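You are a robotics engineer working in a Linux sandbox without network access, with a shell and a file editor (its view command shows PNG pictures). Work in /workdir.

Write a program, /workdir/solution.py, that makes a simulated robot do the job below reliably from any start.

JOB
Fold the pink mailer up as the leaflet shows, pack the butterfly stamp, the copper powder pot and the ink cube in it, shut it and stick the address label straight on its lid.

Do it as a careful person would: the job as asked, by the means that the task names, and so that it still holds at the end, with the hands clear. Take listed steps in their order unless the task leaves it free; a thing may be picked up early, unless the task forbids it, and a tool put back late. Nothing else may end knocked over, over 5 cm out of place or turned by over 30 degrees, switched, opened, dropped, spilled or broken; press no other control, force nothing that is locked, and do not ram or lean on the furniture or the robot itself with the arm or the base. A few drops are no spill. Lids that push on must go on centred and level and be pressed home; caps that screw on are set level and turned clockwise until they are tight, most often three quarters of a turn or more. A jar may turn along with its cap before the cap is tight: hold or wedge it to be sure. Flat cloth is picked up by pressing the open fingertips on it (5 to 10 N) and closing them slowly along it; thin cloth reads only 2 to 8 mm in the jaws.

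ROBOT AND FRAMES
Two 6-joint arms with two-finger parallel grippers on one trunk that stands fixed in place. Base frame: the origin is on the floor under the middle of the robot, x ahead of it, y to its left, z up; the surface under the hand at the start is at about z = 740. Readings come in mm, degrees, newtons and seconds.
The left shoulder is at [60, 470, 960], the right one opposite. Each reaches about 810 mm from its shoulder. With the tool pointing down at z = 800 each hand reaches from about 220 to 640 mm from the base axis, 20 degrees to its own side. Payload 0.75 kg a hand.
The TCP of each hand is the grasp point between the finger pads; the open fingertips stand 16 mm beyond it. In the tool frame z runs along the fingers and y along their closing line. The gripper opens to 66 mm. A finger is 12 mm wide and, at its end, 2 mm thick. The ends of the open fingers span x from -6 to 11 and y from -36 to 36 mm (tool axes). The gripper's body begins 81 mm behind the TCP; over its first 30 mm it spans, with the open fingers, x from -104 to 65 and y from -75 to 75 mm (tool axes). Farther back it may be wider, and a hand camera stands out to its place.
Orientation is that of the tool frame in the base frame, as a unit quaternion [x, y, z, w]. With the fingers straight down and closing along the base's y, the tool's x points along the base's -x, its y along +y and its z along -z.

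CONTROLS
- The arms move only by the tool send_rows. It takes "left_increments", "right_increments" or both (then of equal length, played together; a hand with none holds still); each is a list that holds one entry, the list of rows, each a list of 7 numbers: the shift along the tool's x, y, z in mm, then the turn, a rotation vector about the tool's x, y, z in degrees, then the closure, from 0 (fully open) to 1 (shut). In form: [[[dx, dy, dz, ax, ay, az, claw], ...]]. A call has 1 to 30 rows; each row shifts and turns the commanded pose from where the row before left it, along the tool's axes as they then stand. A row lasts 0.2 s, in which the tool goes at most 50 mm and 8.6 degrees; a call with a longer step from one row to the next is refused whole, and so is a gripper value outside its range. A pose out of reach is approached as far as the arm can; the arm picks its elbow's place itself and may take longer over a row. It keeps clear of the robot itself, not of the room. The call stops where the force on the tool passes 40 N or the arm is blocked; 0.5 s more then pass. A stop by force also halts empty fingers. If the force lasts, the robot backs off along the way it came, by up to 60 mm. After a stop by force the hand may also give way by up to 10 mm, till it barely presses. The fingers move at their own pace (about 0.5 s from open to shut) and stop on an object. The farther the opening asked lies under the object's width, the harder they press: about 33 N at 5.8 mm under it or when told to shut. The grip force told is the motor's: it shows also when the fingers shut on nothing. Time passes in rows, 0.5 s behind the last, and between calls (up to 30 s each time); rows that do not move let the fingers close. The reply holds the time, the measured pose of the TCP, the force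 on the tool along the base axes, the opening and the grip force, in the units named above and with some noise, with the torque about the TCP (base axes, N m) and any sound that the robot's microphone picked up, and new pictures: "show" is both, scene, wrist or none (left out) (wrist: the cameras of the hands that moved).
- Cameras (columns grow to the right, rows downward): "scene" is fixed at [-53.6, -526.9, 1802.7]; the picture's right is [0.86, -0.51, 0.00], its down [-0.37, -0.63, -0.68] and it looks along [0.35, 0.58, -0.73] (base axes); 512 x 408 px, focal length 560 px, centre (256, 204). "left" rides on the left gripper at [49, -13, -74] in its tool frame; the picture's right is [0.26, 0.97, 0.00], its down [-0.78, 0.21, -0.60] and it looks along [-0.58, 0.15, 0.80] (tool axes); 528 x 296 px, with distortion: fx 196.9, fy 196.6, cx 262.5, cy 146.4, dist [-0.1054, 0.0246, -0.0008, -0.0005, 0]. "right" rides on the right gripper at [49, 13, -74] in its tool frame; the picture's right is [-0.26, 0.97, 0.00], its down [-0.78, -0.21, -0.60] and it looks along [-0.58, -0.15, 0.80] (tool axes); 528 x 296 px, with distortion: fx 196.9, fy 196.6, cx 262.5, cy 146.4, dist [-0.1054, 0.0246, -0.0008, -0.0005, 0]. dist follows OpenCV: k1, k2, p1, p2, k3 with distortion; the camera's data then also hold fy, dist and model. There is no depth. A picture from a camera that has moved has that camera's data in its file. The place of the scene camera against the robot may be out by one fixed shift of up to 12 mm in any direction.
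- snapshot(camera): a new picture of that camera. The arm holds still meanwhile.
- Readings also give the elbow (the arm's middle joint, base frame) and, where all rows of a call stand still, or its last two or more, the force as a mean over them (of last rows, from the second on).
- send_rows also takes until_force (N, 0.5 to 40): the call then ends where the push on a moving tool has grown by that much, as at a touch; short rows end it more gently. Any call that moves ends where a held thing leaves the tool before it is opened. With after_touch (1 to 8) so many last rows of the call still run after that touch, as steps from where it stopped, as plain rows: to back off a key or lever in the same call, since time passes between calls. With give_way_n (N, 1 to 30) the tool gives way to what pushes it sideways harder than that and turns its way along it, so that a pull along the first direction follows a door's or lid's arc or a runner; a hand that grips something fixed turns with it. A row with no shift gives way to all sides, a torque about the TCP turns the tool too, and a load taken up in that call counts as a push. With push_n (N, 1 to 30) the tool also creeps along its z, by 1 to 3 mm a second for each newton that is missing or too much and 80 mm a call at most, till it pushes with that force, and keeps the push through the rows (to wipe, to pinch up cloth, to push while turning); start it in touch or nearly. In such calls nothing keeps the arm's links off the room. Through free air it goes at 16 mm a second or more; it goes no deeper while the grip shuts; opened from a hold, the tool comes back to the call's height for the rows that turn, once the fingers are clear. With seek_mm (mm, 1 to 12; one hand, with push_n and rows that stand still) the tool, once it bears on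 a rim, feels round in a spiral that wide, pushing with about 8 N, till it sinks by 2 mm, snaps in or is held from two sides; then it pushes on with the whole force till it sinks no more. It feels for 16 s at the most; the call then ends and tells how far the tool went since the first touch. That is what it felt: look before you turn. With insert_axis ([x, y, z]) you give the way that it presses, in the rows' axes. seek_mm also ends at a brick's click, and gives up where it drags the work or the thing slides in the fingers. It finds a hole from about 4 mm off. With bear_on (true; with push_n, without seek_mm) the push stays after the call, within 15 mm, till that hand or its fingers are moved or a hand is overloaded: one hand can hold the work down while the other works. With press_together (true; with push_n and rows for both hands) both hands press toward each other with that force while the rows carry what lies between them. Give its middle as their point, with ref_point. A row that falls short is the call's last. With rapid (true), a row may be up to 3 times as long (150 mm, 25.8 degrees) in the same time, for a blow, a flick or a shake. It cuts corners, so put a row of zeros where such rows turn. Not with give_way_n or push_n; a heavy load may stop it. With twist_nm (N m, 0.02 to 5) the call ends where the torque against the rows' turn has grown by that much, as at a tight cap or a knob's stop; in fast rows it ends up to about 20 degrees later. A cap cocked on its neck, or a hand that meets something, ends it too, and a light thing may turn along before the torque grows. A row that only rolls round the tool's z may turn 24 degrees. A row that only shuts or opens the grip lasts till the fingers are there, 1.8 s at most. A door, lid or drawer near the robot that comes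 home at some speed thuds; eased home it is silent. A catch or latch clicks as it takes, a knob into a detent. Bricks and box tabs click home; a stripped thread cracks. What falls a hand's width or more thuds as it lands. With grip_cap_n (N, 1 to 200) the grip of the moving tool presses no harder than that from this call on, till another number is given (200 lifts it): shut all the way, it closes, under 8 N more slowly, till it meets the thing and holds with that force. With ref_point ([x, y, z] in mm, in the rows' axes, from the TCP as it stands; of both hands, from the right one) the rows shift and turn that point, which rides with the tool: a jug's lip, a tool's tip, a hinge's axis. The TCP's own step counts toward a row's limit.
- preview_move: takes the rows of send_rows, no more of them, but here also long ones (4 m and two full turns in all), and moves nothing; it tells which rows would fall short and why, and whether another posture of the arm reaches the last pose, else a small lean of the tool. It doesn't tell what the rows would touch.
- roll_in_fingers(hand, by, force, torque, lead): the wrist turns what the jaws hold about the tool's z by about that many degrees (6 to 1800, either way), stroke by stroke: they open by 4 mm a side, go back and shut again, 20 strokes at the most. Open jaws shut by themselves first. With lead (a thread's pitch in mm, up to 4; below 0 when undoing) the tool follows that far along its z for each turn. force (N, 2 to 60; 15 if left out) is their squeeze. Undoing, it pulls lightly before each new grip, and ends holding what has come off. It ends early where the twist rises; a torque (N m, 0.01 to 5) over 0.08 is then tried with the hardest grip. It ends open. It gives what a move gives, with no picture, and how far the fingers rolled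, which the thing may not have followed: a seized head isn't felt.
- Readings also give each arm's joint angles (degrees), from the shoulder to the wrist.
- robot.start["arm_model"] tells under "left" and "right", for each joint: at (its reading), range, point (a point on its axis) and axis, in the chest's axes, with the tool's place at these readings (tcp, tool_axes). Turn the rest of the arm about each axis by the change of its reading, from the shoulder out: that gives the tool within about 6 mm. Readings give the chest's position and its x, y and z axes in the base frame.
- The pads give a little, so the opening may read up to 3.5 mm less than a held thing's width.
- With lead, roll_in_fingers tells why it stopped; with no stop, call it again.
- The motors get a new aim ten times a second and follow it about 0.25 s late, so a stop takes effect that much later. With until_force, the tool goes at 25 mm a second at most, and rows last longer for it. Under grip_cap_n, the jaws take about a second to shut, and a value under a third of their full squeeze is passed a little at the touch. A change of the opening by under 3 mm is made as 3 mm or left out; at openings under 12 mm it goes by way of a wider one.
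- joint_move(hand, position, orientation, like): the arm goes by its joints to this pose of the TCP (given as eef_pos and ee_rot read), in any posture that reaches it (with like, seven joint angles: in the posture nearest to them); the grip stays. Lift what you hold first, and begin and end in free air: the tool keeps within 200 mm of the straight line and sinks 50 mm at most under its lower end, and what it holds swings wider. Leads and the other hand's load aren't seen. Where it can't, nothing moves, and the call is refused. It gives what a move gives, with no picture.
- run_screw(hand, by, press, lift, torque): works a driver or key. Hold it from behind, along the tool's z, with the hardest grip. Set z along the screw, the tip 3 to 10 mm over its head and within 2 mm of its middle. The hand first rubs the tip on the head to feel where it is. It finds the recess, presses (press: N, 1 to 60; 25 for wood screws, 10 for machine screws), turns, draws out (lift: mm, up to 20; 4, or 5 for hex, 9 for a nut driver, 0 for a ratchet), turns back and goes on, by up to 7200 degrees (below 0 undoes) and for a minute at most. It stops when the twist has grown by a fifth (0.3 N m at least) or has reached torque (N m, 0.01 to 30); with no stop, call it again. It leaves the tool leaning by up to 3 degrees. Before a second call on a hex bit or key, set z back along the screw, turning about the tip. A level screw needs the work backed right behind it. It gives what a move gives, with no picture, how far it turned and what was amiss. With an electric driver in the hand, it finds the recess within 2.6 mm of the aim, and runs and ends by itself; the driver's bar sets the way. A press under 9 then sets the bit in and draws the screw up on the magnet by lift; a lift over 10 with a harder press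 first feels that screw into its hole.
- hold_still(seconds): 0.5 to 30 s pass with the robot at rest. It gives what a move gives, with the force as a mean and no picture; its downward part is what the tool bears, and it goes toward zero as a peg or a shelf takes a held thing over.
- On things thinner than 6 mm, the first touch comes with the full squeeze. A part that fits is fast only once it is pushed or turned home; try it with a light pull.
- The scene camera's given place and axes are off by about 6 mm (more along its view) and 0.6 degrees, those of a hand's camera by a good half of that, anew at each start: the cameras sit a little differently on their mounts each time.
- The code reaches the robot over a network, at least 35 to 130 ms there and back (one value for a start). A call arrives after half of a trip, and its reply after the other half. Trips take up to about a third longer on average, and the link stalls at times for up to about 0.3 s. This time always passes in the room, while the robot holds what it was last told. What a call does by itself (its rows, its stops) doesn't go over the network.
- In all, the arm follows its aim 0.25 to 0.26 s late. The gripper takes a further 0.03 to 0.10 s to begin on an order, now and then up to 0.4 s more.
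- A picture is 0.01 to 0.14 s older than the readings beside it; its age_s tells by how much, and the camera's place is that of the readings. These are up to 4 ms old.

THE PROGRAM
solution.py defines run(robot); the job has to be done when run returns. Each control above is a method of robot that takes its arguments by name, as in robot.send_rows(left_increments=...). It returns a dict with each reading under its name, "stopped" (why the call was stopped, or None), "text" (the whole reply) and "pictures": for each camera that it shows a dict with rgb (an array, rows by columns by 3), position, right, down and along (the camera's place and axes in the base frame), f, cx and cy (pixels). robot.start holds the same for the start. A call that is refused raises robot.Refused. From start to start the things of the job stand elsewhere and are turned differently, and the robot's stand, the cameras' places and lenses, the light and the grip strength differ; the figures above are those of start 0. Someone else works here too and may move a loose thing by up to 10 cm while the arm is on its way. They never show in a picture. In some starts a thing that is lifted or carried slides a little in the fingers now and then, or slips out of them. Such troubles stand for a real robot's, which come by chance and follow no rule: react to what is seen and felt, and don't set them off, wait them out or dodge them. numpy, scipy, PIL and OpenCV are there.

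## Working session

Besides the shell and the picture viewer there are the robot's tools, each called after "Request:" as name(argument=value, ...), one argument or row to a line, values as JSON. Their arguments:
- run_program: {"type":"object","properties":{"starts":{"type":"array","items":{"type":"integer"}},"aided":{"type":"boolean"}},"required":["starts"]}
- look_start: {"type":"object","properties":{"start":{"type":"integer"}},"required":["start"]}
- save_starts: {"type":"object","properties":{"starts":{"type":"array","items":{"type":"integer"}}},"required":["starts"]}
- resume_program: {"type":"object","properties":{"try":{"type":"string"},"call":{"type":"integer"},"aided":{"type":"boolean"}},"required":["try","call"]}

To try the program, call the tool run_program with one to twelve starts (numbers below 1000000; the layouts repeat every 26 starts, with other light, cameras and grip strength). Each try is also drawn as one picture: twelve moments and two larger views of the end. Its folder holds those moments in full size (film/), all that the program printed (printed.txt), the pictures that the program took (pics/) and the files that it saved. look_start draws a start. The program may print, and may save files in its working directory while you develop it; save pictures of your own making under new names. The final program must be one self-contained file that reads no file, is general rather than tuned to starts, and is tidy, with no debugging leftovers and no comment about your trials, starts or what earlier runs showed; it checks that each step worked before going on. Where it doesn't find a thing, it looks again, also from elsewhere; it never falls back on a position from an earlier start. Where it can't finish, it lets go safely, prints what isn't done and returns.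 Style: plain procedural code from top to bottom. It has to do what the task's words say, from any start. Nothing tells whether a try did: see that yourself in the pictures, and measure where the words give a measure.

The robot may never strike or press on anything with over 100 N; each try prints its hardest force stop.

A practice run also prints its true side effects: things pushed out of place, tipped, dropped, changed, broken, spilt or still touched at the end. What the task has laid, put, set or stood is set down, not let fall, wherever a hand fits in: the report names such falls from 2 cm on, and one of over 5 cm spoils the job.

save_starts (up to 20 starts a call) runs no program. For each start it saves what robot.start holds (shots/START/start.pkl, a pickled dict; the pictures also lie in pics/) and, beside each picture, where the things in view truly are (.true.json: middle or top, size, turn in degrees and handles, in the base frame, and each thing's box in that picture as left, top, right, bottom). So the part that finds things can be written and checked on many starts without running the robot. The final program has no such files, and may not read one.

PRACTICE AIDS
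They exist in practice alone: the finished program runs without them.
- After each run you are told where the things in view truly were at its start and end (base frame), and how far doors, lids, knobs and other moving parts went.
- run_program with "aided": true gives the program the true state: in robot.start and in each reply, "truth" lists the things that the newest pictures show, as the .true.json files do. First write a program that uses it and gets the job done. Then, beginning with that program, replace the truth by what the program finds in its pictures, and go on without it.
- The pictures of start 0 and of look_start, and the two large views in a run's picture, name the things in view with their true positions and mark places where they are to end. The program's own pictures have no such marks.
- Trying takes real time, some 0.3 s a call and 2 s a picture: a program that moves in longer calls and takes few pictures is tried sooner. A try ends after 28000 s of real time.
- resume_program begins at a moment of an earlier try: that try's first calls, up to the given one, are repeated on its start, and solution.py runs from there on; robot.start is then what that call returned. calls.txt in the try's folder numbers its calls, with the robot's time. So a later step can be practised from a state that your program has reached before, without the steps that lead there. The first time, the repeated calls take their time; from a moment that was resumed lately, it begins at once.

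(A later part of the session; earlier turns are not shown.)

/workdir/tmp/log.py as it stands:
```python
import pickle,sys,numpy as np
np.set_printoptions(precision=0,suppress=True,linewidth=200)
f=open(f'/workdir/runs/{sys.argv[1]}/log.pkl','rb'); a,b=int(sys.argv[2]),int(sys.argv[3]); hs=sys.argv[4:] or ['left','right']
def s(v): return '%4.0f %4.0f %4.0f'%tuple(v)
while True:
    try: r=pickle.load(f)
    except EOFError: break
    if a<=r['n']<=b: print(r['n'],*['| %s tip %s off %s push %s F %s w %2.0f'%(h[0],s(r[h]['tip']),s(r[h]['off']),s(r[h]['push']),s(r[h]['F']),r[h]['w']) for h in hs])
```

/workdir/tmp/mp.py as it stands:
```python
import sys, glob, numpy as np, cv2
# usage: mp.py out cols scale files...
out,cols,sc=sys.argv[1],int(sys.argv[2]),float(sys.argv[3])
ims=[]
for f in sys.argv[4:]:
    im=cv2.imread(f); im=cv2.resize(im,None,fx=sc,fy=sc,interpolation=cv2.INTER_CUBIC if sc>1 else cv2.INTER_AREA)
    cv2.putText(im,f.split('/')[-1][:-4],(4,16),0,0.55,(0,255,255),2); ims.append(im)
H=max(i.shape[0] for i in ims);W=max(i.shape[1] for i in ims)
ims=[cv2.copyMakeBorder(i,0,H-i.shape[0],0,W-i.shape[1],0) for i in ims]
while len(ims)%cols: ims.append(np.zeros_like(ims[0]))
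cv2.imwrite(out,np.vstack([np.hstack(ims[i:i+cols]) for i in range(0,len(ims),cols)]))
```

```bash
cd /workdir && cat dev/lib.py
```

```text
import re

import numpy as np
import cv2
from scipy.spatial import cKDTree
from scipy.spatial.transform import Rotation

HANDS = ('left', 'right')
SIDE = {'left': -1, 'right': 1}
JOINTS = [0, 1, 3, 4, 5, 6]
TABLE = 740.0
CARD = 2.8
TIP = np.array([4.0, 0.0, 16.0])
UP = np.array([0.0, 0.0, 1.0])
STIFFNESS = np.array([137, 210, 315, 51, 106, 20]) * 1000.0
S = {}


def rotv(v):
    a = float(np.sqrt(v[0] * v[0] + v[1] * v[1] + v[2] * v[2]))
    if a < 1e-12:
        return np.eye(3)
    x, y, z = v[0] / a, v[1] / a, v[2] / a
    c, s = np.cos(a), np.sin(a)
    k = 1 - c
    return np.array([[c + x * x * k, x * y * k - z * s, x * z * k + y * s],
                     [x * y * k + z * s, c + y * y * k, y * z * k - x * s],
                     [x * z * k - y * s, y * z * k + x * s, c + z * z * k]])


def logr(R):
    return Rotation.from_matrix(R).as_rotvec()


def Rx(a):
    return rotv([np.radians(a), 0, 0])


def Ry(a):
    return rotv([0, np.radians(a), 0])


def Rz(a):
    return rotv([0, 0, np.radians(a)])


def unit(v):
    v = np.asarray(v, float)
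    return v / max(np.linalg.norm(v), 1e-9)


def square(M):
    U, _, V = np.linalg.svd(np.asarray(M, float))
    return U @ V


def fk(arm, q, full=False):
    R, t, P, A = np.eye(3), np.zeros(3), [], []
    for i in range(6):
        p, a = R @ arm['point'][i] + t, R @ arm['axis'][i]
        P.append(p)
        A.append(a)
        Q = rotv(a * (q[i] - arm['at'][i]))
        R, t = Q @ R, Q @ (t - p) + p
    p, R = R @ arm['tcp'] + t, R @ arm['axes']
    return (p, R, np.array(P), np.array(A)) if full else (p, R)


def ik(arm, p, R, q):
    q = np.array(q, float)
    for _ in range(60):
        p0, R0, P, A = fk(arm, q, True)
        e = np.r_[p - p0, 200 * logr(R @ R0.T)]
        if np.linalg.norm(e) < 0.03:
            break
        J = np.vstack([np.cross(A, p0 - P).T, 200 * A.T])
        d = np.linalg.solve(J.T @ J + 10 * np.eye(6), J.T @ e)
        q = np.clip(q + d * min(1, 0.3 / np.abs(d).max()), arm['range'][:, 0], arm['range'][:, 1])
    return q, np.linalg.norm(e)


def friction(arm, q):
    p, _, P, _ = fk(arm, q, True)
    reach = np.linalg.norm((P[4] - P[1])[:2]) + 0.3 * np.linalg.norm((p - P[1])[:2])
    return np.radians([0.19, 0.0015 * reach - 0.02, 0.43, 0.14, 0.24, 0.21])


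def take(reply):
    S['reply'] = reply
    for h in HANDS:
        arm = S[h]
        p, R = np.array(reply[h + '_eef_pos']), Rotation.from_quat(reply[h + '_ee_rot']).as_matrix()
        arm['read'] = (p, R)
        arm['q'] = ik(arm, p, R, np.radians(np.array(reply[h + '_joint angles'])[JOINTS]))[0]
        arm['width'] = reply[h + '_gripper_width']
    return reply


def setup(robot):
    S.clear()
    S['robot'], S['fold'] = robot, {}
    start = robot.start
    chest = np.array([0, 0, 960.0])
    for h in HANDS:
        m = start['arm_model'][h]
        axis = np.array(m['axis'])[JOINTS]
        S[h] = dict(at=np.radians(np.array(m['at'])[JOINTS]), range=np.radians(np.array(m['range'])[JOINTS]),
                    point=np.array(m['point'])[JOINTS] + chest, axis=axis / np.linalg.norm(axis, axis=1)[:, None],
                    tcp=np.array(m['tcp']) + chest, axes=square(np.array(m['tool_axes']).T),
                    zero=np.zeros(6), mount=np.zeros(6), bias=np.zeros(6), way=np.zeros(6), push=np.zeros(3), claw=0.0)
    take(start)
    for h in HANDS:
        arm = S[h]
        arm['cmd'], arm['aim'] = arm['read'], arm['q'].copy()
        arm['claw'] = float(np.clip(1 - arm['width'] / 66, 0, 1))


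def where(h, point=TIP):
    p, R = fk(S[h], S[h]['q'] + S[h]['zero'])
    return p + R @ point, R


def aimed(h, point=TIP):
    p, R = fk(S[h], S[h]['aim'] + S[h]['zero'])
    return p + R @ point, R


def hand_axes(az, tilt, roll=0.0):
    """Tool leaning `tilt` from plumb, tip toward azimuth `az`; roll 0 has the camera below the fingers."""
    return Rz(az) @ Ry(-tilt) @ np.diag([-1.0, 1, -1]) @ Rz(roll)


class Failed(Exception):
    pass


def toe(R, width=66.0):
    """The inner edge of the lower fingertip, in the tool's frame."""
    return TIP - [0, np.sign(R[2, 1]) * width / 2, 0]


def key(p, R, width=None, push=(0, 0, 0), finger=0):
    """A pose with the opening and the force wanted there. p places the middle of the tips, or the lower (1) or upper (-1) tip."""
    if finger:
        p = p - R @ (toe(R, finger * width) - TIP)
    return np.asarray(p, float), R, width, np.asarray(push, float)


def sample(h, keys, step, turn):
    """Rows of joint angles, force and closure along the keys."""
    arm = S[h]
    p, R = aimed(h)
    ps, Rs, rest, ts = [p], [R], [np.r_[arm['push'], arm['claw']]], [0.0]
    for p, R, width, push in keys:
        rest.append(np.r_[push, rest[-1][3] if width is None else 1 - width / 66])
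        ts.append(ts[-1] + max(np.linalg.norm(p - ps[-1]) / step, np.degrees(np.linalg.norm(logr(Rs[-1].T @ R))) / turn,
                               np.linalg.norm(push - rest[-2][:3]) / 2.5, 1e-6))
        ps.append(p)
        Rs.append(R)
    n = int(np.ceil(ts[-1]))
    marks = list(np.linspace(0, ts[-1], n + 1)[1:])
    if n > 2 and step > 8:
        marks[-1:] = [marks[-1] - 0.45, marks[-1] - 0.15, marks[-1] - 0.04, marks[-1]]
    q, path = arm['aim'] + arm['zero'], []
    for t in marks:
        i = int(np.clip(np.searchsorted(ts, t), 1, len(ts) - 1))
        f = (t - ts[i - 1]) / (ts[i] - ts[i - 1])
        R = Rs[i - 1] @ rotv(f * logr(Rs[i - 1].T @ Rs[i]))
        q, miss = ik(arm, ps[i - 1] + f * (ps[i] - ps[i - 1]) - R @ TIP, R, q)
        if miss > 1 or q[2] < np.radians(20):
            raise Failed('the %s hand cannot reach %s %s' % (h, np.round(ps[i]), np.degrees(q).round()))
        path.append(np.r_[q - arm['zero'], rest[i - 1] + f * (rest[i] - rest[i - 1])])
    return path


def wind_up(arm, q, push):
    """How far the soft joints must be led beyond q for the fingertips to exert that force."""
    p, R, P, A = fk(arm, q, True)
    return np.cross(A, p + R @ TIP - P) @ push / STIFFNESS


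def goals_for(h, path):
    """Commanded poses along a path, with each joint's friction and the wanted force fed forward."""
    arm = S[h]
    goals, last = [], arm['aim'] + wind_up(arm, arm['aim'], arm['push'])
    for row in path:
        q = row[:6] + wind_up(arm, row[:6], row[6:9])
        arm['way'] = np.clip(arm['way'] + np.degrees(q - last) / 0.05, -1, 1)
        lead = arm['bias'] + arm['way'] * friction(arm, row[:6])
        claw = float(np.clip(row[9], 0, 1))
        if not goals:
            goals.append(fk(arm, last + lead) + (claw,))
        goals.append(fk(arm, q + lead) + (claw,))
        arm['aim'], arm['push'], arm['claw'], last = row[:6].copy(), row[6:9].copy(), claw, q
    return goals


def rows_to(h, p, R, claw):
    """Rows that take the commanded pose to a goal."""
    p0, R0 = S[h]['cmd']
    rv = logr(R0.T @ R)
    n = int(max(1, np.ceil(np.linalg.norm(p - p0) / 49), np.ceil(np.degrees(np.linalg.norm(rv)) / 8.5)))
    S[h]['cmd'] = (p, R)
    return [[float(x) for x in np.r_[(R0 @ rotv(rv * i / n)).T @ (p - p0) / n, np.degrees(rv) / n, claw]] for i in range(n)]


def play(paths, free=False, show='none', **options):
    """Send paths of one or both hands, all of one length. A move through free air teaches the joints' bias."""
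    before = {h: S[h]['q'].copy() for h in paths}
    goals = {h: goals_for(h, path) for h, path in paths.items()}
    k, n = 0, max(len(path) for path in paths.values())
    while k <= n:
        rows, index = {h: [] for h in paths}, []
        while k <= n and len(index) < 27:
            group = {h: rows_to(h, *goals[h][k]) for h in paths}
            m = max(len(g) for g in group.values())
            for h, g in group.items():
                rows[h] += g + [[0.0] * 6 + g[-1][6:]] * (m - len(g))
            index += [k] * m
            k += 1
        reply = take(S['robot'].send_rows(show=show if k > n else 'none', **options,
                                          **{h + '_increments': [r] for h, r in rows.items()}))
        if reply['stopped']:
            print('STOP', reply['stopped'])
            for h in paths:
                S[h]['cmd'] = S[h]['read']
            row = re.search(r'row (\d+)', reply['stopped'])
            if S.get('carrying') or not row or 'left the tool' not in reply['stopped']:
                for h in paths:
                    S[h].update(aim=S[h]['q'].copy(), way=np.zeros(6), push=np.zeros(3))
                raise Failed(reply['stopped'])
            k = index[int(row.group(1)) - 1]
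    if free:
        for h in paths:
            arm = S[h]
            sliding = (np.abs(arm['way']) > 0.99) & ((arm['q'] - before[h]) * arm['way'] > np.radians(0.1))
            error = arm['aim'] - arm['q']
            arm['bias'] += np.where(sliding, 0.8 * error, 0)
            arm['aim'] = np.where(sliding, arm['aim'] - 0.8 * error, arm['aim'])
    return reply


def glide(h, keys, step=5.0, turn=5.0, **options):
    return play({h: sample(h, keys, step, turn)}, **options)


def other(h):
    return HANDS[1 - HANDS.index(h)]


def posture(h, p, R):
    """Joint angles for a pose, elbow up and wrist bent down."""
    arm = S[h]
    d = p - 216 * R[:, 2] - arm['point'][1]
    seed = np.array([SIDE[h] * np.arctan2(d[1], d[0]), 0.4, 1.6, 0, 1.0, 0])
    seed[5] = np.dot(logr(fk(arm, seed)[1].T @ R), [0, 0, 1]) * np.dot(fk(arm, seed, True)[3][5], fk(arm, seed)[1][:, 2])
    loose = dict(arm, range=arm['range'] * [[1], [1], [1], [1], [1], [3]])
    q, miss = ik(loose, p - R @ TIP, R, seed)
    q[5] = (q[5] + np.pi) % (2 * np.pi) - np.pi
    if miss > 1 or q[2] < np.radians(20) or abs(q[5]) > np.radians(171):
        raise Failed('the %s hand cannot reach %s %s' % (h, np.round(p), np.degrees(q)))
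    return q


def travel(h, goal, **options):
    """Go through free air to a key, the tips on the straight line, the wrist turning by its joints."""
    arm = S[h]
    p, R, width, _ = goal
    q0, q1, p0 = arm['aim'] + arm['zero'], posture(h, p, R), aimed(h)[0]
    n = int(np.ceil(max(np.linalg.norm(p - p0) / 35, np.degrees(np.abs(q1 - q0).max()) / 7, 1)))
    path = []
    for t in np.r_[np.arange(1, n), n - 0.45, n - 0.15, n - 0.04, n] / n:
        q = q0 + t * (q1 - q0)
        Q = fk(arm, q)[1]
        line, miss = ik(arm, p0 + t * (p - p0) - Q @ TIP, Q, q)
        q = line if miss < 1 and np.abs(line - q).max() < 0.5 else q
        path.append(np.r_[q - arm['zero'], 0, 0, 0, arm['claw'] if width is None else 1 - width / 66])
    return play({h: path}, True, **options)


def settle(h, goal, tolerance=1.5, tries=2):
    """Glide through free air to a key and correct what the joints fall short."""
    arm = S[h]
    glide(h, [goal], 15, 7, free=True)
    for _ in range(tries):
        if np.linalg.norm(where(h)[0] - goal[0]) < tolerance:
            break
        error = arm['aim'] - arm['q']
        arm['bias'] += 0.5 * error
        arm['aim'] = arm['aim'] - 0.5 * error
        glide(h, [goal], 4, 2, free=True)


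def descend(h, goal, height=110.0):
    """Travel to a place above a key and come down on it."""
    travel(h, (np.r_[goal[0][:2], max(TABLE + height, goal[0][2] + 20)],) + goal[1:])
    settle(h, goal)


def rise(h, height=110.0):
    p, R = aimed(h)
    glide(h, [key(p, R), key([p[0], p[1], max(p[2], TABLE + height)], R)], 15, free=True)


def grip(h, width, **options):
    S[h]['claw'] = 1 - width / 66
    return take(S['robot'].send_rows(**{h + '_increments': [[[0.0] * 6 + [float(S[h]['claw'])]] * 2]}, **options))


# ---------------------------------------------------------------- vision
HALF = [(0, 252.7), (54, 252.7), (62.2, 249.6), (68, 244.6), (71.6, 238.2), (73.1, 231), (73.2, 205.9), (78.2, 205.9),
        (78.2, 198.9), (121.8, 183.7), (121.8, 150.1), (113.9, 136.4), (105.7, 124.9), (97.5, 116.4), (88, 109.7),
        (79, 106.7), (79, 105.3), (86, 105.3), (86, 103.3), (108.5, 101.5), (133.2, 87.2), (133.2, 58.6), (129.6, 54.4),
        (130, 53.2), (142.9, 53.2), (142.9, 49.5), (200.3, 46.2), (200.3, 9.2), (203.1, 7.2)]
HALF += [(x, -y) for x, y in HALF[:16:-1]] + [(11, -105.3), (9.5, -99.6), (5.5, -95.6), (0, -94.1)]


def edge_points(poly, step):
    P, N = [], []
    for a, b in zip(poly, poly[1:]):
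        L = np.linalg.norm(b - a)
        n = max(1, int(L / step))
        P += [a + (b - a) * (i + 0.5) / n for i in range(n)]
        N += [[(a - b)[1] / L, (b - a)[0] / L]] * n
    return np.array(P), np.array(N)


BLANK = np.array(HALF + [(-x, y) for x, y in HALF[-2::-1]], float)
RIM, RIM_NORMAL = edge_points(BLANK, 0.5)
RIM_TREE = cKDTree(RIM)


def cam_pose(pic):
    return np.array(pic['position'], float), square(np.array([pic['right'], pic['down'], pic['along']]).T)


def project(pic, q):
    z = np.maximum(q[..., 2], 1e-3)
    x, y = q[..., 0] / z, q[..., 1] / z
    if 'dist' in pic:
        k1, k2, p1, p2, _ = pic['dist']
        r2 = np.minimum(x * x + y * y, 6)
        k = 1 + k1 * r2 + k2 * r2 * r2
        x, y = x * k + 2 * p1 * x * y + p2 * (r2 + 2 * x * x), y * k + p1 * (r2 + 2 * y * y) + 2 * p2 * x * y
    return np.stack([pic['f'] * x + pic['cx'], pic.get('fy', pic['f']) * y + pic['cy']], -1)


def rays(pic, uv):
    uv = np.asarray(uv, float).reshape(-1, 2)
    x = xd = (uv[:, 0] - pic['cx']) / pic['f']
    y = yd = (uv[:, 1] - pic['cy']) / pic.get('fy', pic['f'])
    if 'dist' in pic:
        k1, k2, p1, p2, _ = pic['dist']
        for _ in range(20):
            r2 = x * x + y * y
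            k = 1 + k1 * r2 + k2 * r2 * r2
            x, y = (xd - 2 * p1 * x * y - p2 * (r2 + 2 * x * x)) / k, (yd - p1 * (r2 + 2 * y * y) - 2 * p2 * x * y) / k
    return np.stack([x, y, np.ones_like(x)], -1)


def dark_mask(rgb):
    v = cv2.GaussianBlur(rgb.max(-1).astype(np.float32), (0, 0), 0.7)
    return cv2.morphologyEx((v < 0.42 * np.percentile(v, 85)).astype(np.uint8), cv2.MORPH_OPEN, np.ones((5, 5)))


def pink_mask(rgb):
    L = np.log(cv2.GaussianBlur(rgb.astype(np.float32), (0, 0), 0.7) + 6)
    k = L[..., 2] + 0.6 * L[..., 0] - 1.6 * L[..., 1]
    v = rgb.max(-1)
    lit = v > 0.42 * np.percentile(v, 85)
    level = np.median(k[lit & (k > np.percentile(k[lit], 97) - 0.15)])
    return cv2.morphologyEx(((k > level - 0.2) & lit).astype(np.uint8), cv2.MORPH_OPEN, np.ones((3, 3)))


def pink_edge(rgb):
    f = rgb.astype(np.float32)
    lin = f[..., 2] + 0.45 * f[..., 0] - 1.45 * f[..., 1]
    m = pink_mask(rgb)
    dark = cv2.dilate(dark_mask(rgb), np.ones((9, 9)))
    core = cv2.erode(m, np.ones((5, 5))).astype(np.float32)
    near = cv2.dilate(m, np.ones((7, 7))) > 0
    rest = (~near & (dark == 0)).astype(np.float32)
    level = sum(cv2.GaussianBlur(lin * w, (0, 0), 4) / (cv2.GaussianBlur(w, (0, 0), 4) + 1e-6) for w in (core, rest)) / 2
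    a = np.where(core > 0, 5, np.where(near, cv2.GaussianBlur(lin, (0, 0), 0.6) - level, -5)).astype(np.float32)
    big = (cv2.resize(a, None, fx=4, fy=4, interpolation=cv2.INTER_LINEAR) > 0).astype(np.uint8)
    lines = [c[:, 0] for c in cv2.findContours(big, cv2.RETR_EXTERNAL, cv2.CHAIN_APPROX_NONE)[0] if cv2.contourArea(c) > 1000]
    if not lines:
        return np.zeros((0, 2))
    uv = (np.vstack(lines)[::8] + 0.5) / 4
    i = uv.astype(int)
    H, W = m.shape
    return uv[(dark[i[:, 1], i[:, 0]] == 0) & (uv[:, 0] > 3) & (uv[:, 0] < W - 3) & (uv[:, 1] > 3) & (uv[:, 1] < H - 3)]


def view(h):
    """The newest picture of a hand's camera with the arm's readings."""
    pic = dict(S['reply']['pictures'][h])
    c, C = cam_pose(pic)
    p, R = S[h]['read']
    pic.update(hand=h, q=S[h]['q'].copy(), seat=(R.T @ (c - p), R.T @ C), width=S[h]['width'])
    return pic


def camera(pic, zero=None, mount=None):
    arm = S[pic['hand']]
    zero = arm['zero'] if zero is None else zero
    mount = arm['mount'] if mount is None else mount
    p, R = fk(arm, pic['q'] + zero)
    return p + R @ (pic['seat'][0] + mount[:3]), R @ rotv(mount[3:]) @ pic['seat'][1]


def on_blank(pic, c, C, place):
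    D = pic['rays'] @ C.T
    t = (TABLE + CARD - c[2]) / np.minimum(D[:, 2], -1e-2)
    P = (c + D * t[:, None] - [place[0], place[1], 0]) @ Rz(place[2])
    return P[:, :2], t * np.linalg.norm(pic['rays'], axis=1) / pic['f']


def fit_camera(pic, place):
    """Pose of the camera from the outline of the flat blank, and its information matrix."""
    c, C = camera(pic)
    x = np.zeros(6)
    W = np.diag([15.0 ** -2] * 3 + [0.08 ** -2] * 3)
    steps = np.diag([1e-2] * 3 + [1e-4] * 3)
    for scale in (14, 12, 10, 8, 6, 4, 3, 2, 2, 1.5, 1, 1, 1, 1):
        P, px = on_blank(pic, c + x[:3], rotv(x[3:]) @ C, place)
        d, j = RIM_TREE.query(P)
        r = ((P - RIM[j]) * RIM_NORMAL[j]).sum(1) / px
        J = np.stack([((on_blank(pic, c + (x + e)[:3], rotv((x + e)[3:]) @ C, place)[0] - P) * RIM_NORMAL[j]).sum(1) / px / e.max()
                      for e in steps], 1)
        w = 1 / (1 + (d / px / scale) ** 2) ** 2 / scale ** 2 / 2
        H = J.T @ (J * w[:, None])
        x -= np.linalg.solve(H + W, J.T @ (w * r) + W @ x)
    return c + x[:3], rotv(x[3:]) @ C, H, int(np.sum(d / px < 1))


def calibrate(pics, place):
    """Joint zeros, camera mounts and the blank's place from pictures of the flat blank."""
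    from scipy.optimize import least_squares
    seen = []
    for pic in pics:
        pic['rays'] = rays(pic, pink_edge(pic['rgb']))
        c, C, H, count = fit_camera(pic, place)
        noise = np.linalg.inv(H + 1e-6 * np.eye(6)) + np.diag([0.6 ** 2] * 3 + [0.003 ** 2] * 3)
        if count > 80:
            seen.append((pic, c, C, np.linalg.cholesky(np.linalg.inv(noise)).T))
    origin = np.array([place[0], place[1], 0])
    spread = np.r_[np.tile(np.r_[np.radians([1, 0.6, 0.6, 2.5, 2.5, 2.5]), [4] * 3, np.radians([0.3] * 3)], 2), 30, 30, 5]

    def misfit(x):
        x = x * spread
        out = []
        for pic, c, C, L in seen:
            k = 12 * HANDS.index(pic['hand'])
            c1, C1 = camera(pic, x[k:k + 6], x[k + 6:k + 12])
            Y = Rz(x[26])
            out.append(L @ np.r_[c1 - (Y @ (c - origin) + origin + [x[24], x[25], 0]), logr(C1 @ (Y @ C).T)])
        for k, h in enumerate(HANDS):
            if 'finger' in S[h]:
                out.append((x[12 * k + 6:12 * k + 9] - S[h]['finger']) / 0.5)
        return np.r_[np.concatenate(out), x / spread]

    fit = least_squares(misfit, np.zeros(27), loss='soft_l1', f_scale=2.0, diff_step=None)
    x = fit.x * spread
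    for k, h in enumerate(HANDS):
        S[h]['zero'], S[h]['mount'] = x[12 * k:12 * k + 6], x[12 * k + 6:12 * k + 12]
        print(h, np.degrees(S[h]['zero']).round(2), S[h]['mount'][:3].round(1), np.degrees(S[h]['mount'][3:]).round(2))
    print('calibrated on', len(seen), 'of', len(pics), 'chi', np.sqrt(2 * fit.cost / len(fit.fun)).round(2))
    return np.array(place) + x[24:]


def at(u, v, z=0.0):
    place = S['place']
    return np.array([place[0], place[1], TABLE]) + Rz(place[2]) @ [u, v, z]


def lean(az, tilt, roll=0.0):
    """Hand axes with the azimuth counted from the box's u."""
    return hand_axes(S['place'][2] + az, tilt, roll)


def stretch(h, tip, R):
    """How far the wrist lies from the shoulder."""
    return np.linalg.norm(tip - 216 * R[:, 2] - S[h]['point'][1])


def park(h):
    travel(h, key([300, -SIDE[h] * 400, 950.0], hand_axes(SIDE[h] * 20, 0)))


def survey(place):
    pics = []
    for h in HANDS:
        park(h)
    o = np.array([place[0], place[1], TABLE]) + Rz(place[2]) @ [0, 60, 0]
    for h in HANDS:
        s = SIDE[h]
        for back, height, az, tilt, roll in ((120, 130, 45, 20, 45), (60, 150, 55, 15, 0), (110, 100, 70, 35, -60),
                                             (40, 120, 55, 30, -130), (20, 130, 50, 35, 60), (60, 130, 55, 25, 110)):
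            d = unit((o - S[h]['point'][1]) * [1, 1, 0])
            base = np.degrees(np.arctan2(d[1], d[0]))
            p = o - back * d + height * UP
            while stretch(h, p, hand_axes(base + s * (az - 55), tilt)) > 560:
                p, tilt = p - 4 * d, tilt + 1
            travel(h, key(p, hand_axes(base + s * (az - 55), tilt, s * roll), 66), show='wrist')
            pics.append(view(h))
        park(h)
    return pics


def hand_balls(h, width):
    """The hand as balls (x, y, z, radius) in the tool's frame."""
    w, c = width / 2, 13 * SIDE[h]
    fingers = [(x, k * (w + y), z, r) for k in (-1, 1) for x, y, z, r in ((3, 7, -10, 10), (2, 11, -38, 16), (0, 10, -65, 20))]
    return np.array(fingers + [(0, -54, -102, 23), (0, 54, -102, 23), (0, -25, -104, 28), (0, 25, -104, 28), (-78, 0, -112, 30),
                               (-45, 0, -135, 25), (50, c, -80, 16), (30, c, -100, 14), (0, 0, -140, 38), (0, 0, -190, 36)], float)


def make_panels():
    """Each panel: its parent, a point on its crease, the direction it lies in, and its outline on the flat blank."""
    def both(half):
        return half + [(-u, v) for u, v in half[::-1]]
    ear = [(84.8, 53.4), (129.6, 54.4), (133.2, 58.6), (133.2, 87.2), (108.5, 101.5), (84.8, 103.3)]
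    panels = {
        'base': (None, (0, 0), (0, 1), both([(88.2, -51.5), (88.2, 51.5)])),
        'front': ('base', (0, -51.5), (0, -1), both([(84.8, -51.5), (86, -105.3), (11, -105.3), (9.5, -99.6), (5.5, -95.6), (1, -94.1)])),
        'back': ('base', (0, 51.5), (0, 1), both([(84.8, 51.5), (86, 105.0)])),
        'lid': ('back', (0, 104.6), (0, 1), both([(78.6, 104.6), (78.2, 205.4)])),
        'tuck': ('lid', (0, 204.7), (0, 1), both([(73.2, 204.7), (73.1, 231), (71.6, 238.2), (68, 244.6), (62.2, 249.6), (54, 252.7)]))}
    for h, s in SIDE.items():
        for name, parent, crease, outline in (
                ('front ear', 'front', 84.8, [(u, -v) for u, v in ear]),
                ('back ear', 'back', 84.8, ear),
                ('outer', 'base', 88.2, [(88.2, -53.2), (142.2, -53.2), (142.2, 53.2), (88.2, 53.2)]),
                ('top', h + ' outer', 141.25, [(141.25, -49.5), (148.1, -49.2), (148.1, 49.2), (141.25, 49.5)]),
                ('inner', h + ' top', 148.1, [(148.1, -49.2), (200.3, -46.2), (200.3, -9.2), (203.1, -7.2), (203.1, 7.2),
                                              (200.3, 9.2), (200.3, 46.2), (148.1, 49.2)]),
                ('wing', 'lid', 76.8, [(76.8, 106.3), (88, 109.7), (97.5, 116.4), (105.7, 124.9), (113.9, 136.4), (121.8, 150.1),
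                                       (121.8, 183.7), (76.8, 199.4)])):
            panels[h + ' ' + name] = (parent, (s * crease, 0), (s, 0), [(s * u, v) for u, v in outline])
    return panels


PANELS = make_panels()


def panel_frames(fold, place):
    """For each panel the turn and shift that take its flat (u, v, 0) to the base frame."""
    frames = {}
    for name, (parent, crease, out, _) in PANELS.items():
        if parent is None:
            frames[name] = Rz(place[2]), np.array([place[0], place[1], TABLE + CARD / 2])
        else:
            R, t = frames[parent]
            Q = rotv(np.radians(fold.get(name, 0.0)) * np.array([out[1], -out[0], 0]))
            c = np.array([crease[0], crease[1], 0])
            frames[name] = R @ Q, t + R @ (c - Q @ c)
    return frames
```

```bash
cd /workdir && cat dev/dbg.py && ls dev tmp | head -150
```

```text
import pickle
np.set_printoptions(precision=1, suppress=True, linewidth=200)
SHORT = {'left': 'L', 'right': 'R', 'outer wall': 'out', 'wall top': 'top', 'inner wall': 'in', 'front ear': 'fe', 'back ear': 'be', 'lid wing': 'wing', 'front wall': 'F', 'back wall': 'B', 'tuck flap': 'tuck', 'pink mailer ': '', ' ': ''}
LOG = []
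def truth(name):
    for t in S['reply'].get('truth', []):
        if t['name'] == name:
            return t
def state(tag='', cam='scene', only=None):
    if cam:
        r = S['robot'].snapshot(camera=cam)
        S['reply'] = dict(S['reply'], truth=r.get('truth', []), pictures=r['pictures'])
    out = []
    for t in S['reply'].get('truth', []):
        n = t['name']
        for a, b in SHORT.items():
            n = n.replace(a, b)
        if 'now' in t and (abs(t['now']) > 0.6):
            out.append('%s=%.0f' % (n, t['now']))
        if t['name'] == 'pink mailer':
            out.insert(0, '%s y%s t%s' % (t['centre'], t['yaw'], t['tilt']))
    print('[%.0fs]' % S['reply']['t'], tag, ' '.join(out))
def local(h, point=TIP):
    return ((where(h, point)[0] - at(0, 0, 0)) @ Rz(S['place'][2])).round(1)
def save_cal(name):
    pickle.dump({h: {k: S[h][k] for k in ('zero', 'mount')} for h in HANDS} | {'place': S['place']}, open(name, 'wb'))
    print({h: {k: S[h][k].round(5).tolist() for k in ('zero', 'mount')} for h in HANDS}, S['place'].round(2).tolist())
CAL = {389: {'left': {'zero': [-0.01353, -0.00932, 0.00402, 0.04841, -0.00209, -0.02829], 'mount': [6.9189, -3.01195, -3.08763, -0.00144, 6e-05, 0.00052]}, 'right': {'zero': [-0.00177, -0.00575, 0.00486, 0.00031, -0.00243, 0.01581], 'mount': [1.26348, 1.0121, 1.87184, -0.00334, -0.00418, 0.00018]}, 'place': [389.46, 14.67, -89.67]}}
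def known():
    c = CAL[int(truth('pink mailer')['centre'][0])]
    for h in HANDS:
        S[h].update({k: np.array(v) for k, v in c[h].items()})
    S['place'] = np.array(c['place'])

CK = None
_take = take
def take(reply):
    _take(reply)
    extra = [x for x in reply.get('text', '').split('\n') if not re.match(r'(left|right)[_ ]|t:|chest|truth|stopped', x) and 'picture' not in x]
    if extra:
        print('TEXT', str(extra)[:200])
    if 'cmd' in S['left'] and 'MOCK' not in globals():
        rec = dict(n=S['robot'].n, t=reply['t'])
        for h in HANDS:
            a = S[h]
            rec[h] = dict(q=a['q'].copy(), cmd=a['cmd'], aim=a['aim'].copy(), push=a['push'].copy(), way=a['way'].copy(), F=reply[h + '_wrist_force'], M=reply[h + '_torque'], w=a['width'],
                          off=where(h)[0] - aimed(h)[0], tip=local(h) if 'place' in S else where(h)[0])
        with open('log.pkl', 'ab') as f:
            pickle.dump(rec, f)
    return reply
class Counter:
    def __init__(s, robot, n=0):
        s.robot, s.n, s.start, s.Refused = robot, n, robot.start, robot.Refused
    def __getattr__(s, k):
        f = getattr(s.robot, k)
        def g(*a, **kw):
            s.n += 1
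            return f(*a, **kw)
        return g
def staged(robot, stages, upto=None):
    first = 0
    if CK:
        import base64
        d = pickle.loads(base64.b64decode(CK))
        S.clear(); S.update(d['S']); [S[h].setdefault('push', np.zeros(3)) for h in HANDS]; first = [f.__name__ for f in stages].index(d['name']) + 1
        S['robot'] = Counter(robot, d['n'])
    else:
        setup(Counter(robot))
    for f in stages[first:]:
        f()
        keep = {k: v for k, v in S.items() if k != 'robot'}
        keep['reply'] = {k: v for k, v in S['reply'].items() if k not in ('pictures',)}
        pickle.dump(dict(S=keep, name=f.__name__, n=S['robot'].n), open('ck_%s.pkl' % f.__name__, 'wb'))
        print('== %s done, call %d' % (f.__name__, S['robot'].n))
        if f.__name__ == upto:
            break
def look(tag, *cams):
    seen = {}
    for cam in cams or ('scene',):
        r = S['robot'].snapshot(camera=cam)
        seen.update({t['name']: t for t in r.get('truth', [])})
    S['reply'] = dict(S['reply'], truth=list(seen.values()))
    if tag is not None:
        state(tag, None)

def place_truth():
    t = truth('pink mailer')
    yaws = [t['yaw']]
    for n, k in (('right outer wall', 90), ('left outer wall', -90), ('front wall', 180)):
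        w = truth('pink mailer ' + n)
        if w:
            a = np.degrees(np.arctan2(w['axis'][1], w['axis'][0])) + k
            yaws.append(t['yaw'] + (a - t['yaw'] + 90) % 180 - 90)
    if 'MOCK' not in globals():
        S['place'] = np.array([t['centre'][0] + 0.6, t['centre'][1] - 2.0, np.mean(yaws)])

def expect(name, least):
    t = truth('pink mailer ' + name)
    if 'MOCK' in globals():
        return
    if t is None or t['now'] < least:
        look(None, 'scene', 'left', 'right')
        t = truth('pink mailer ' + name)
    if t is not None and t['now'] < least:
        raise SystemExit('%s is at %s' % (name, t['now']))
dev:
dbg.py
e1.py
e10.py
e11.py
e12.py
e13.py
e14.py
e15.py
e16.py
e17.py
e2.py
e3.py
e4.py
e5.py
e6.py
e7.py
e8.py
e9.py
kin.py
lib.py
lib_old.py
mock.py
see.py

tmp:
a.png
a1.py
a10.py
a2.py
a3.py
a3b.py
a4.py
a5.py
a6.py
a7.py
a8.py
a9.py
avg.npy
b.png
cal.pkl
ck_s_bump.pkl
ck_s_close.pkl
ck_s_ear.pkl
ck_s_ears.pkl
ck_s_front.pkl
ck_s_front2.pkl
ck_s_hold.pkl
ck_s_known.pkl
ck_s_left.pkl
ck_s_prelift.pkl
ck_s_raise.pkl
ck_s_right.pkl
ck_s_roll.pkl
ck_s_roll2.pkl
ck_s_seat.pkl
ck_s_shift.pkl
ck_s_side.pkl
ck_s_side2.pkl
ck_s_swap.pkl
ck_s_wing1.pkl
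ck_s_wing2.pkl
ck_s_x.pkl
feed.py
fit5.pkl
fit5b.pkl
geo.py
layouts.png
log.py
m.png
m0.png
m1.png
m2.png
mont.py
mp.py
pics.pkl
plat.py
q.py
stiff.py
stiff2.py
tmpl.py
top.py
vis.py
```

```bash
cd /workdir
cat runs/053_start5/printed.txt | cut -c1-330; ls runs/053_start5 runs/053_start5/pics runs/053_start5/film; cat dev/mock.py
```

```text
[593s] pinned [378.0, 39.0, 742.0] y-91.0 t0 Ltop=91 Lout=90 Lin=88 Lwing=101 Rwing=104 B=90 F=90 Rtop=94 Lfe=89
[616s]  lid [ -2.1 -83.8  63.5] [378.0, 39.0, 742.0] y-91.0 t0 Ltop=91 tuck=4 Lwing=101 Lout=90 Lin=88 Lfe=89 F=90 lid=85 B=91 Rwing=103
[619s]  lid [ -6.6 -77.4  39.2] [378.0, 39.0, 741.0] y-91.0 t0 tuck=43 Ltop=91 F=92 Lwing=101 Lout=90 Lin=88 Lfe=90 lid=86 Rwing=103 B=92
[621s]  lid [ -8.4 -72.7  41.7] [378.0, 39.0, 741.0] y-91.0 t0 tuck=46 Ltop=91 F=92 Lwing=101 Lout=90 Lin=88 Lfe=89 lid=86 Rwing=103 B=91
[624s]  lid [ -0.5 -34.8  84.4] [380.0, 39.0, 742.0] y-90.0 t0 Ltop=91 Lwing=101 tuck=22 Lout=90 Lin=88 lid=74 Lfe=89 F=91 Rwing=103 Rtop=94
[627s]  lid [ -1.5 -43.1  60.6] [380.0, 39.0, 741.0] y-90.0 t0 Ltop=91 tuck=22 Lwing=101 Lout=90 Lin=88 F=91 lid=87 Lfe=89 Rwing=103 Rtop=94
[631s]  free [380.0, 39.0, 742.0] y-90.0 t0 Ltop=91 tuck=22 Lwing=101 Lout=90 Lin=88 Lfe=89 lid=59 F=91 B=91 Rwing=103
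[636s]  down [ -3.1 -35.   62.2] [380.0, 39.0, 742.0] y-90.0 t0 Ltop=91 Lwing=101 tuck=22 Lout=90 Lin=88 lid=87 F=91 Lfe=89 Rwing=103 Rtop=94
[637s]  pressed [ -2.4 -35.8  60. ] [380.0, 39.0, 741.0] y-90.0 t0 Ltop=91 tuck=16 Lwing=101 Lout=90 Lin=88 lid=87 F=90 Lfe=89 Rwing=103 Rtop=94
[645s] shut [380.0, 39.0, 741.0] y-90.0 t0 tuck=16 Lwing=101 lid=53 Ltop=91 Lout=90 Lin=88 Rwing=103 Lfe=89 F=90 Rtop=94 Rin=85 B=91
== s_close done, call 376
runs/053_start5:
calls.txt
ck_s_close.pkl
film
film.png
log.pkl
pics
printed.txt
solution.py

runs/053_start5/film:
00_511s.png
01_540s.png
02_569s.png
03_616s.png
04_619s.png
05_621s.png
06_625s.png
07_627s.png
08_631s.png
09_637s.png
10_645s.png
11_645s.png

runs/053_start5/pics:
384_right.json
384_right.png
390_scene.json
390_scene.png
391_left.json
391_left.png
398_scene.json
398_scene.png
399_right.json
399_right.png
401_scene.json
401_scene.png
402_right.json
402_right.png
404_scene.json
404_scene.png
405_right.json
405_right.png
407_scene.json
407_scene.png
408_right.json
408_right.png
410_scene.json
410_scene.png
411_right.json
411_right.png
413_scene.json
413_scene.png
414_right.json
414_right.png
416_scene.json
416_scene.png
417_right.json
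417_right.png
419_scene.json
419_scene.png
420_right.json
420_right.png
423_scene.json
423_scene.png
424_left.json
424_left.png
425_right.json
425_right.png
"""Kinematic stand-in: python3 dev/mock.py START [file]; checks reach and syntax only."""
import sys, pickle, json, copy, numpy as np, runpy, os
from scipy.spatial.transform import Rotation
s=int(sys.argv[1]); f=sys.argv[2] if len(sys.argv)>2 else '/workdir/solution.py'
start=pickle.load(open(f'/workdir/shots/{s}/start.pkl','rb'))
start['truth']=json.load(open(f'/workdir/shots/{s}/pics/000_scene.true.json'))['things']
G={'__name__':'sol'}; exec(compile(open(f).read(),f,'exec'),G)
os.chdir('/workdir/tmp')
import cv2
GRID={}
for n,(_,_,_,o) in G['PANELS'].items():
    o=np.array(o,np.float32); g=[(u,v,0) for u in np.arange(o[:,0].min(),o[:,0].max(),9) for v in np.arange(o[:,1].min(),o[:,1].max(),9) if cv2.pointPolygonTest(o,(float(u),float(v)),False)>0]
    GRID[n]=np.array(g+[(*p,0) for p in G['edge_points'](np.vstack([o,o[:1]]),6)[0]])
def lifted(p,Rm,w):
    z=min((p+Rm@[4,k*w/2,16])[2] for k in (-1,1))
    return p+[0,0,max(0,734-z)]
class R:
    Refused=RuntimeError
    def __init__(s): s.start=start; s.r=dict(start,text='t: 0'); s.n=0; s.q={}; s.p={}; s.pics=0
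    def send_rows(s,show='none',**k):
        s.n+=1; r=dict(s.r)
        for h in ('left','right'):
            rows=k.get(h+'_increments')
            if not rows: continue
            assert len(rows[0])<=30
            arm=G['S'][h]; p,Rm=s.p.get(h,(np.array(start[h+'_eef_pos']),Rotation.from_quat(start[h+'_ee_rot']).as_matrix()))
            trace=[]
            for w in rows[0]:
                assert np.linalg.norm(w[:3])<=50 and np.linalg.norm(w[3:6])<=8.6 and 0<=w[6]<=1
                p=p+Rm@w[:3]; Rm=Rm@G['rotv'](np.radians(w[3:6])); trace.append((lifted(p,Rm,66*(1-w[6])),Rm))
            s.p[h]=(p,Rm); q,e=G['ik'](arm,p,Rm,arm['aim']); q=q-arm['way']*G['friction'](arm,q)-G['wind_up'](arm,q,arm['push'])
            trace=[(a+(G['fk'](arm,q)[0]-p if np.any(arm['push']) else 0),b) for a,b in trace]; s.check(h,trace,rows[0])
            p,Rm=G['fk'](arm,q); r[h+'_eef_pos']=list(p); r[h+'_ee_rot']=list(Rotation.from_matrix(Rm).as_quat())
            r[h+'_joint angles']=list(np.insert(np.degrees(q),2,0)); r[h+'_gripper_width']=66*(1-rows[0][-1][6]); n=len(rows[0])
        r['t']+=0.2*n+0.5; s.r=r; s.pics+=show!='none'; return r
    def check(s,h,trace,rows):
        S=G['S']; o='left' if h=='right' else 'right'; worst={}
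        po,Ro=G['where'](o,np.zeros(3)); po=lifted(po,Ro,S[o]['width']); Bo=G['hand_balls'](o,S[o]['width']); Po=po+Bo[:,:3]@Ro.T
        frames=G['panel_frames'](S.get('fold',{}),S['place']) if 'place' in S else {}; keep=[1,2]+list(range(4,16))
        lab=[t for t in start['truth'] if t['name']=='address label']
        for (p,Rm),w in zip(trace,rows):
            B=G['hand_balls'](h,66*(1-w[6])); P=p+B[:,:3]@Rm.T
            d={'other':(np.linalg.norm(P[:,None]-Po,axis=2)-B[:,3:]-Bo[:,3]).min(),
               'platform':(np.hypot(np.maximum(P[:,0]-180,0),np.maximum(P[:,2]-833,0))-B[:,3]).min(),
               'table':(P[6:,2]-740-B[6:,3]).min()}
            if lab:
                Q=(P-lab[0]['centre'])@G['Rz'](lab[0]['yaw'])-[0,24,-38]
                d['feeder']=(np.linalg.norm(np.maximum(np.abs(Q)-[58,69,38],0),axis=1)-B[:,3]).min()
            for n,(Q,t) in frames.items():
                if n!='base': d[n]=(np.linalg.norm((GRID[n]@Q.T+t)[:,None]-P[keep],axis=2)-B[keep,3]).min()+9
            for k,v in d.items(): worst[k]=min(worst.get(k,99),v)
        bad={k:round(v-9*(k in GRID)) for k,v in worst.items() if v<12}
        if bad:
            f=sys._getframe(); names=[]
            while f: names.append(f.f_code.co_name); f=f.f_back
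            print('CLOSE',s.n,h,bad,[n for n in names if n not in('check','send_rows','g','play','glide','staged','run','<module>')])
    def snapshot(s,camera): s.pics+=1; return s.r
    def hold_still(s,seconds): return s.r
G['MOCK']=True
if os.environ.get('CKF'):
    import base64
    G['CK']=base64.b64encode(open('/workdir/'+os.environ['CKF'],'rb').read())
    d=pickle.load(open('/workdir/'+os.environ['CKF'],'rb')); start.update({k:v for k,v in d['S']['reply'].items() if k not in ('truth','text','stopped')})
    POSE={h:d['S'][h]['cmd'] for h in ('left','right')}
else: POSE={}
G['calibrate']=lambda pics,place:np.array(place,float)
if len(sys.argv)<=3: G['print']=lambda *a,**k:None
rb=R(); rb.p.update(POSE)
try: G['run'](rb)
finally: print('calls',rb.n,'pics',rb.pics,'t',round(rb.r['t']))
```

View /workdir/start0/pics/000_scene.png

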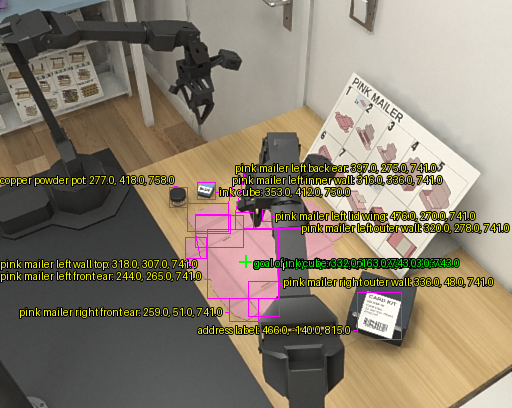

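```bash
cd /workdir && python3 tmp/mp.py tmp/m.png 3 1.0 runs/053_start5/film/03_616s.png runs/053_start5/film/04_619s.png runs/053_start5/film/05_621s.png runs/053_start5/pics/399_right.png runs/053_start5/pics/402_right.png runs/053_start5/pics/405_right.png runs/053_start5/film/11_645s.png runs/053_start5/pics/424_left.png runs/053_start5/pics/425_right.png; python3 tmp/log.py 053_start5 335 376 right | cut -c1-200
```

```text
336 | r tip  129   35  170 off    2   -1    2 push    0    0    0 F    2    2   -5 w 43
337 | r tip  130   36  171 off    3   -1    3 push    0    0    0 F    2    2   -6 w 43
338 | r tip  130   36  171 off    3   -1    3 push    0    0    0 F    2    3   -5 w 43
339 | r tip  130   36  171 off    3   -1    3 push    0    0    0 F    4    3   -4 w 43
340 | r tip  130   36  172 off    3   -1    4 push    0    0    0 F    4    4   -2 w 43
343 | r tip  131   35  220 off    2   -2    0 push    0    0    0 F    0    1   -5 w 43
344 | r tip    1   77  223 off    2   -1    3 push    0    0    0 F   -7  -11   -1 w  0
345 | r tip   -0   76  188 off    0    0   -1 push    0    0    0 F    3    3    4 w  0
346 | r tip    0  -20  171 off   65   -2  114 push    0    0    0 F    9   14    0 w  0
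347 | r tip   -2  -81   88 off    4    2   30 push    0    0    0 F    2    1    6 w  0
348 | r tip   -2  -84   64 off    1    2    6 push    0    0    0 F    1    3    4 w  0
351 | r tip   -7  -77   39 off   -4    7   12 push    0    0    0 F  -10  -14   12 w  0
354 | r tip   -8  -73   42 off  -15    9    5 push    0    0    0 F  -11   -4   -3 w  0
357 | r tip   -0  -35   84 off   -1    1    2 push    0    0    0 F   -2   -1   -5 w  0
360 | r tip   -2  -43   61 off    0    2    6 push    0    0    0 F    1    0    6 w  0
363 | r tip    0  -66  112 off   -1   -0    0 push    0    0    0 F    0   -0   -5 w  0
366 | r tip   -3  -35   62 off   -1    3    6 push    0    0    0 F    1    3    5 w  0
369 | r tip   -2  -36   60 off   -2    2    5 push    0    0  -10 F    3    6   15 w  0
372 | r tip   -1  -36  131 off   -3    1    1 push    0    0    0 F   -0   -0   -5 w  0
373 | r tip   -2  -36  134 off   -2    2    3 push    0    0    0 F    1    1   -5 w  0
```

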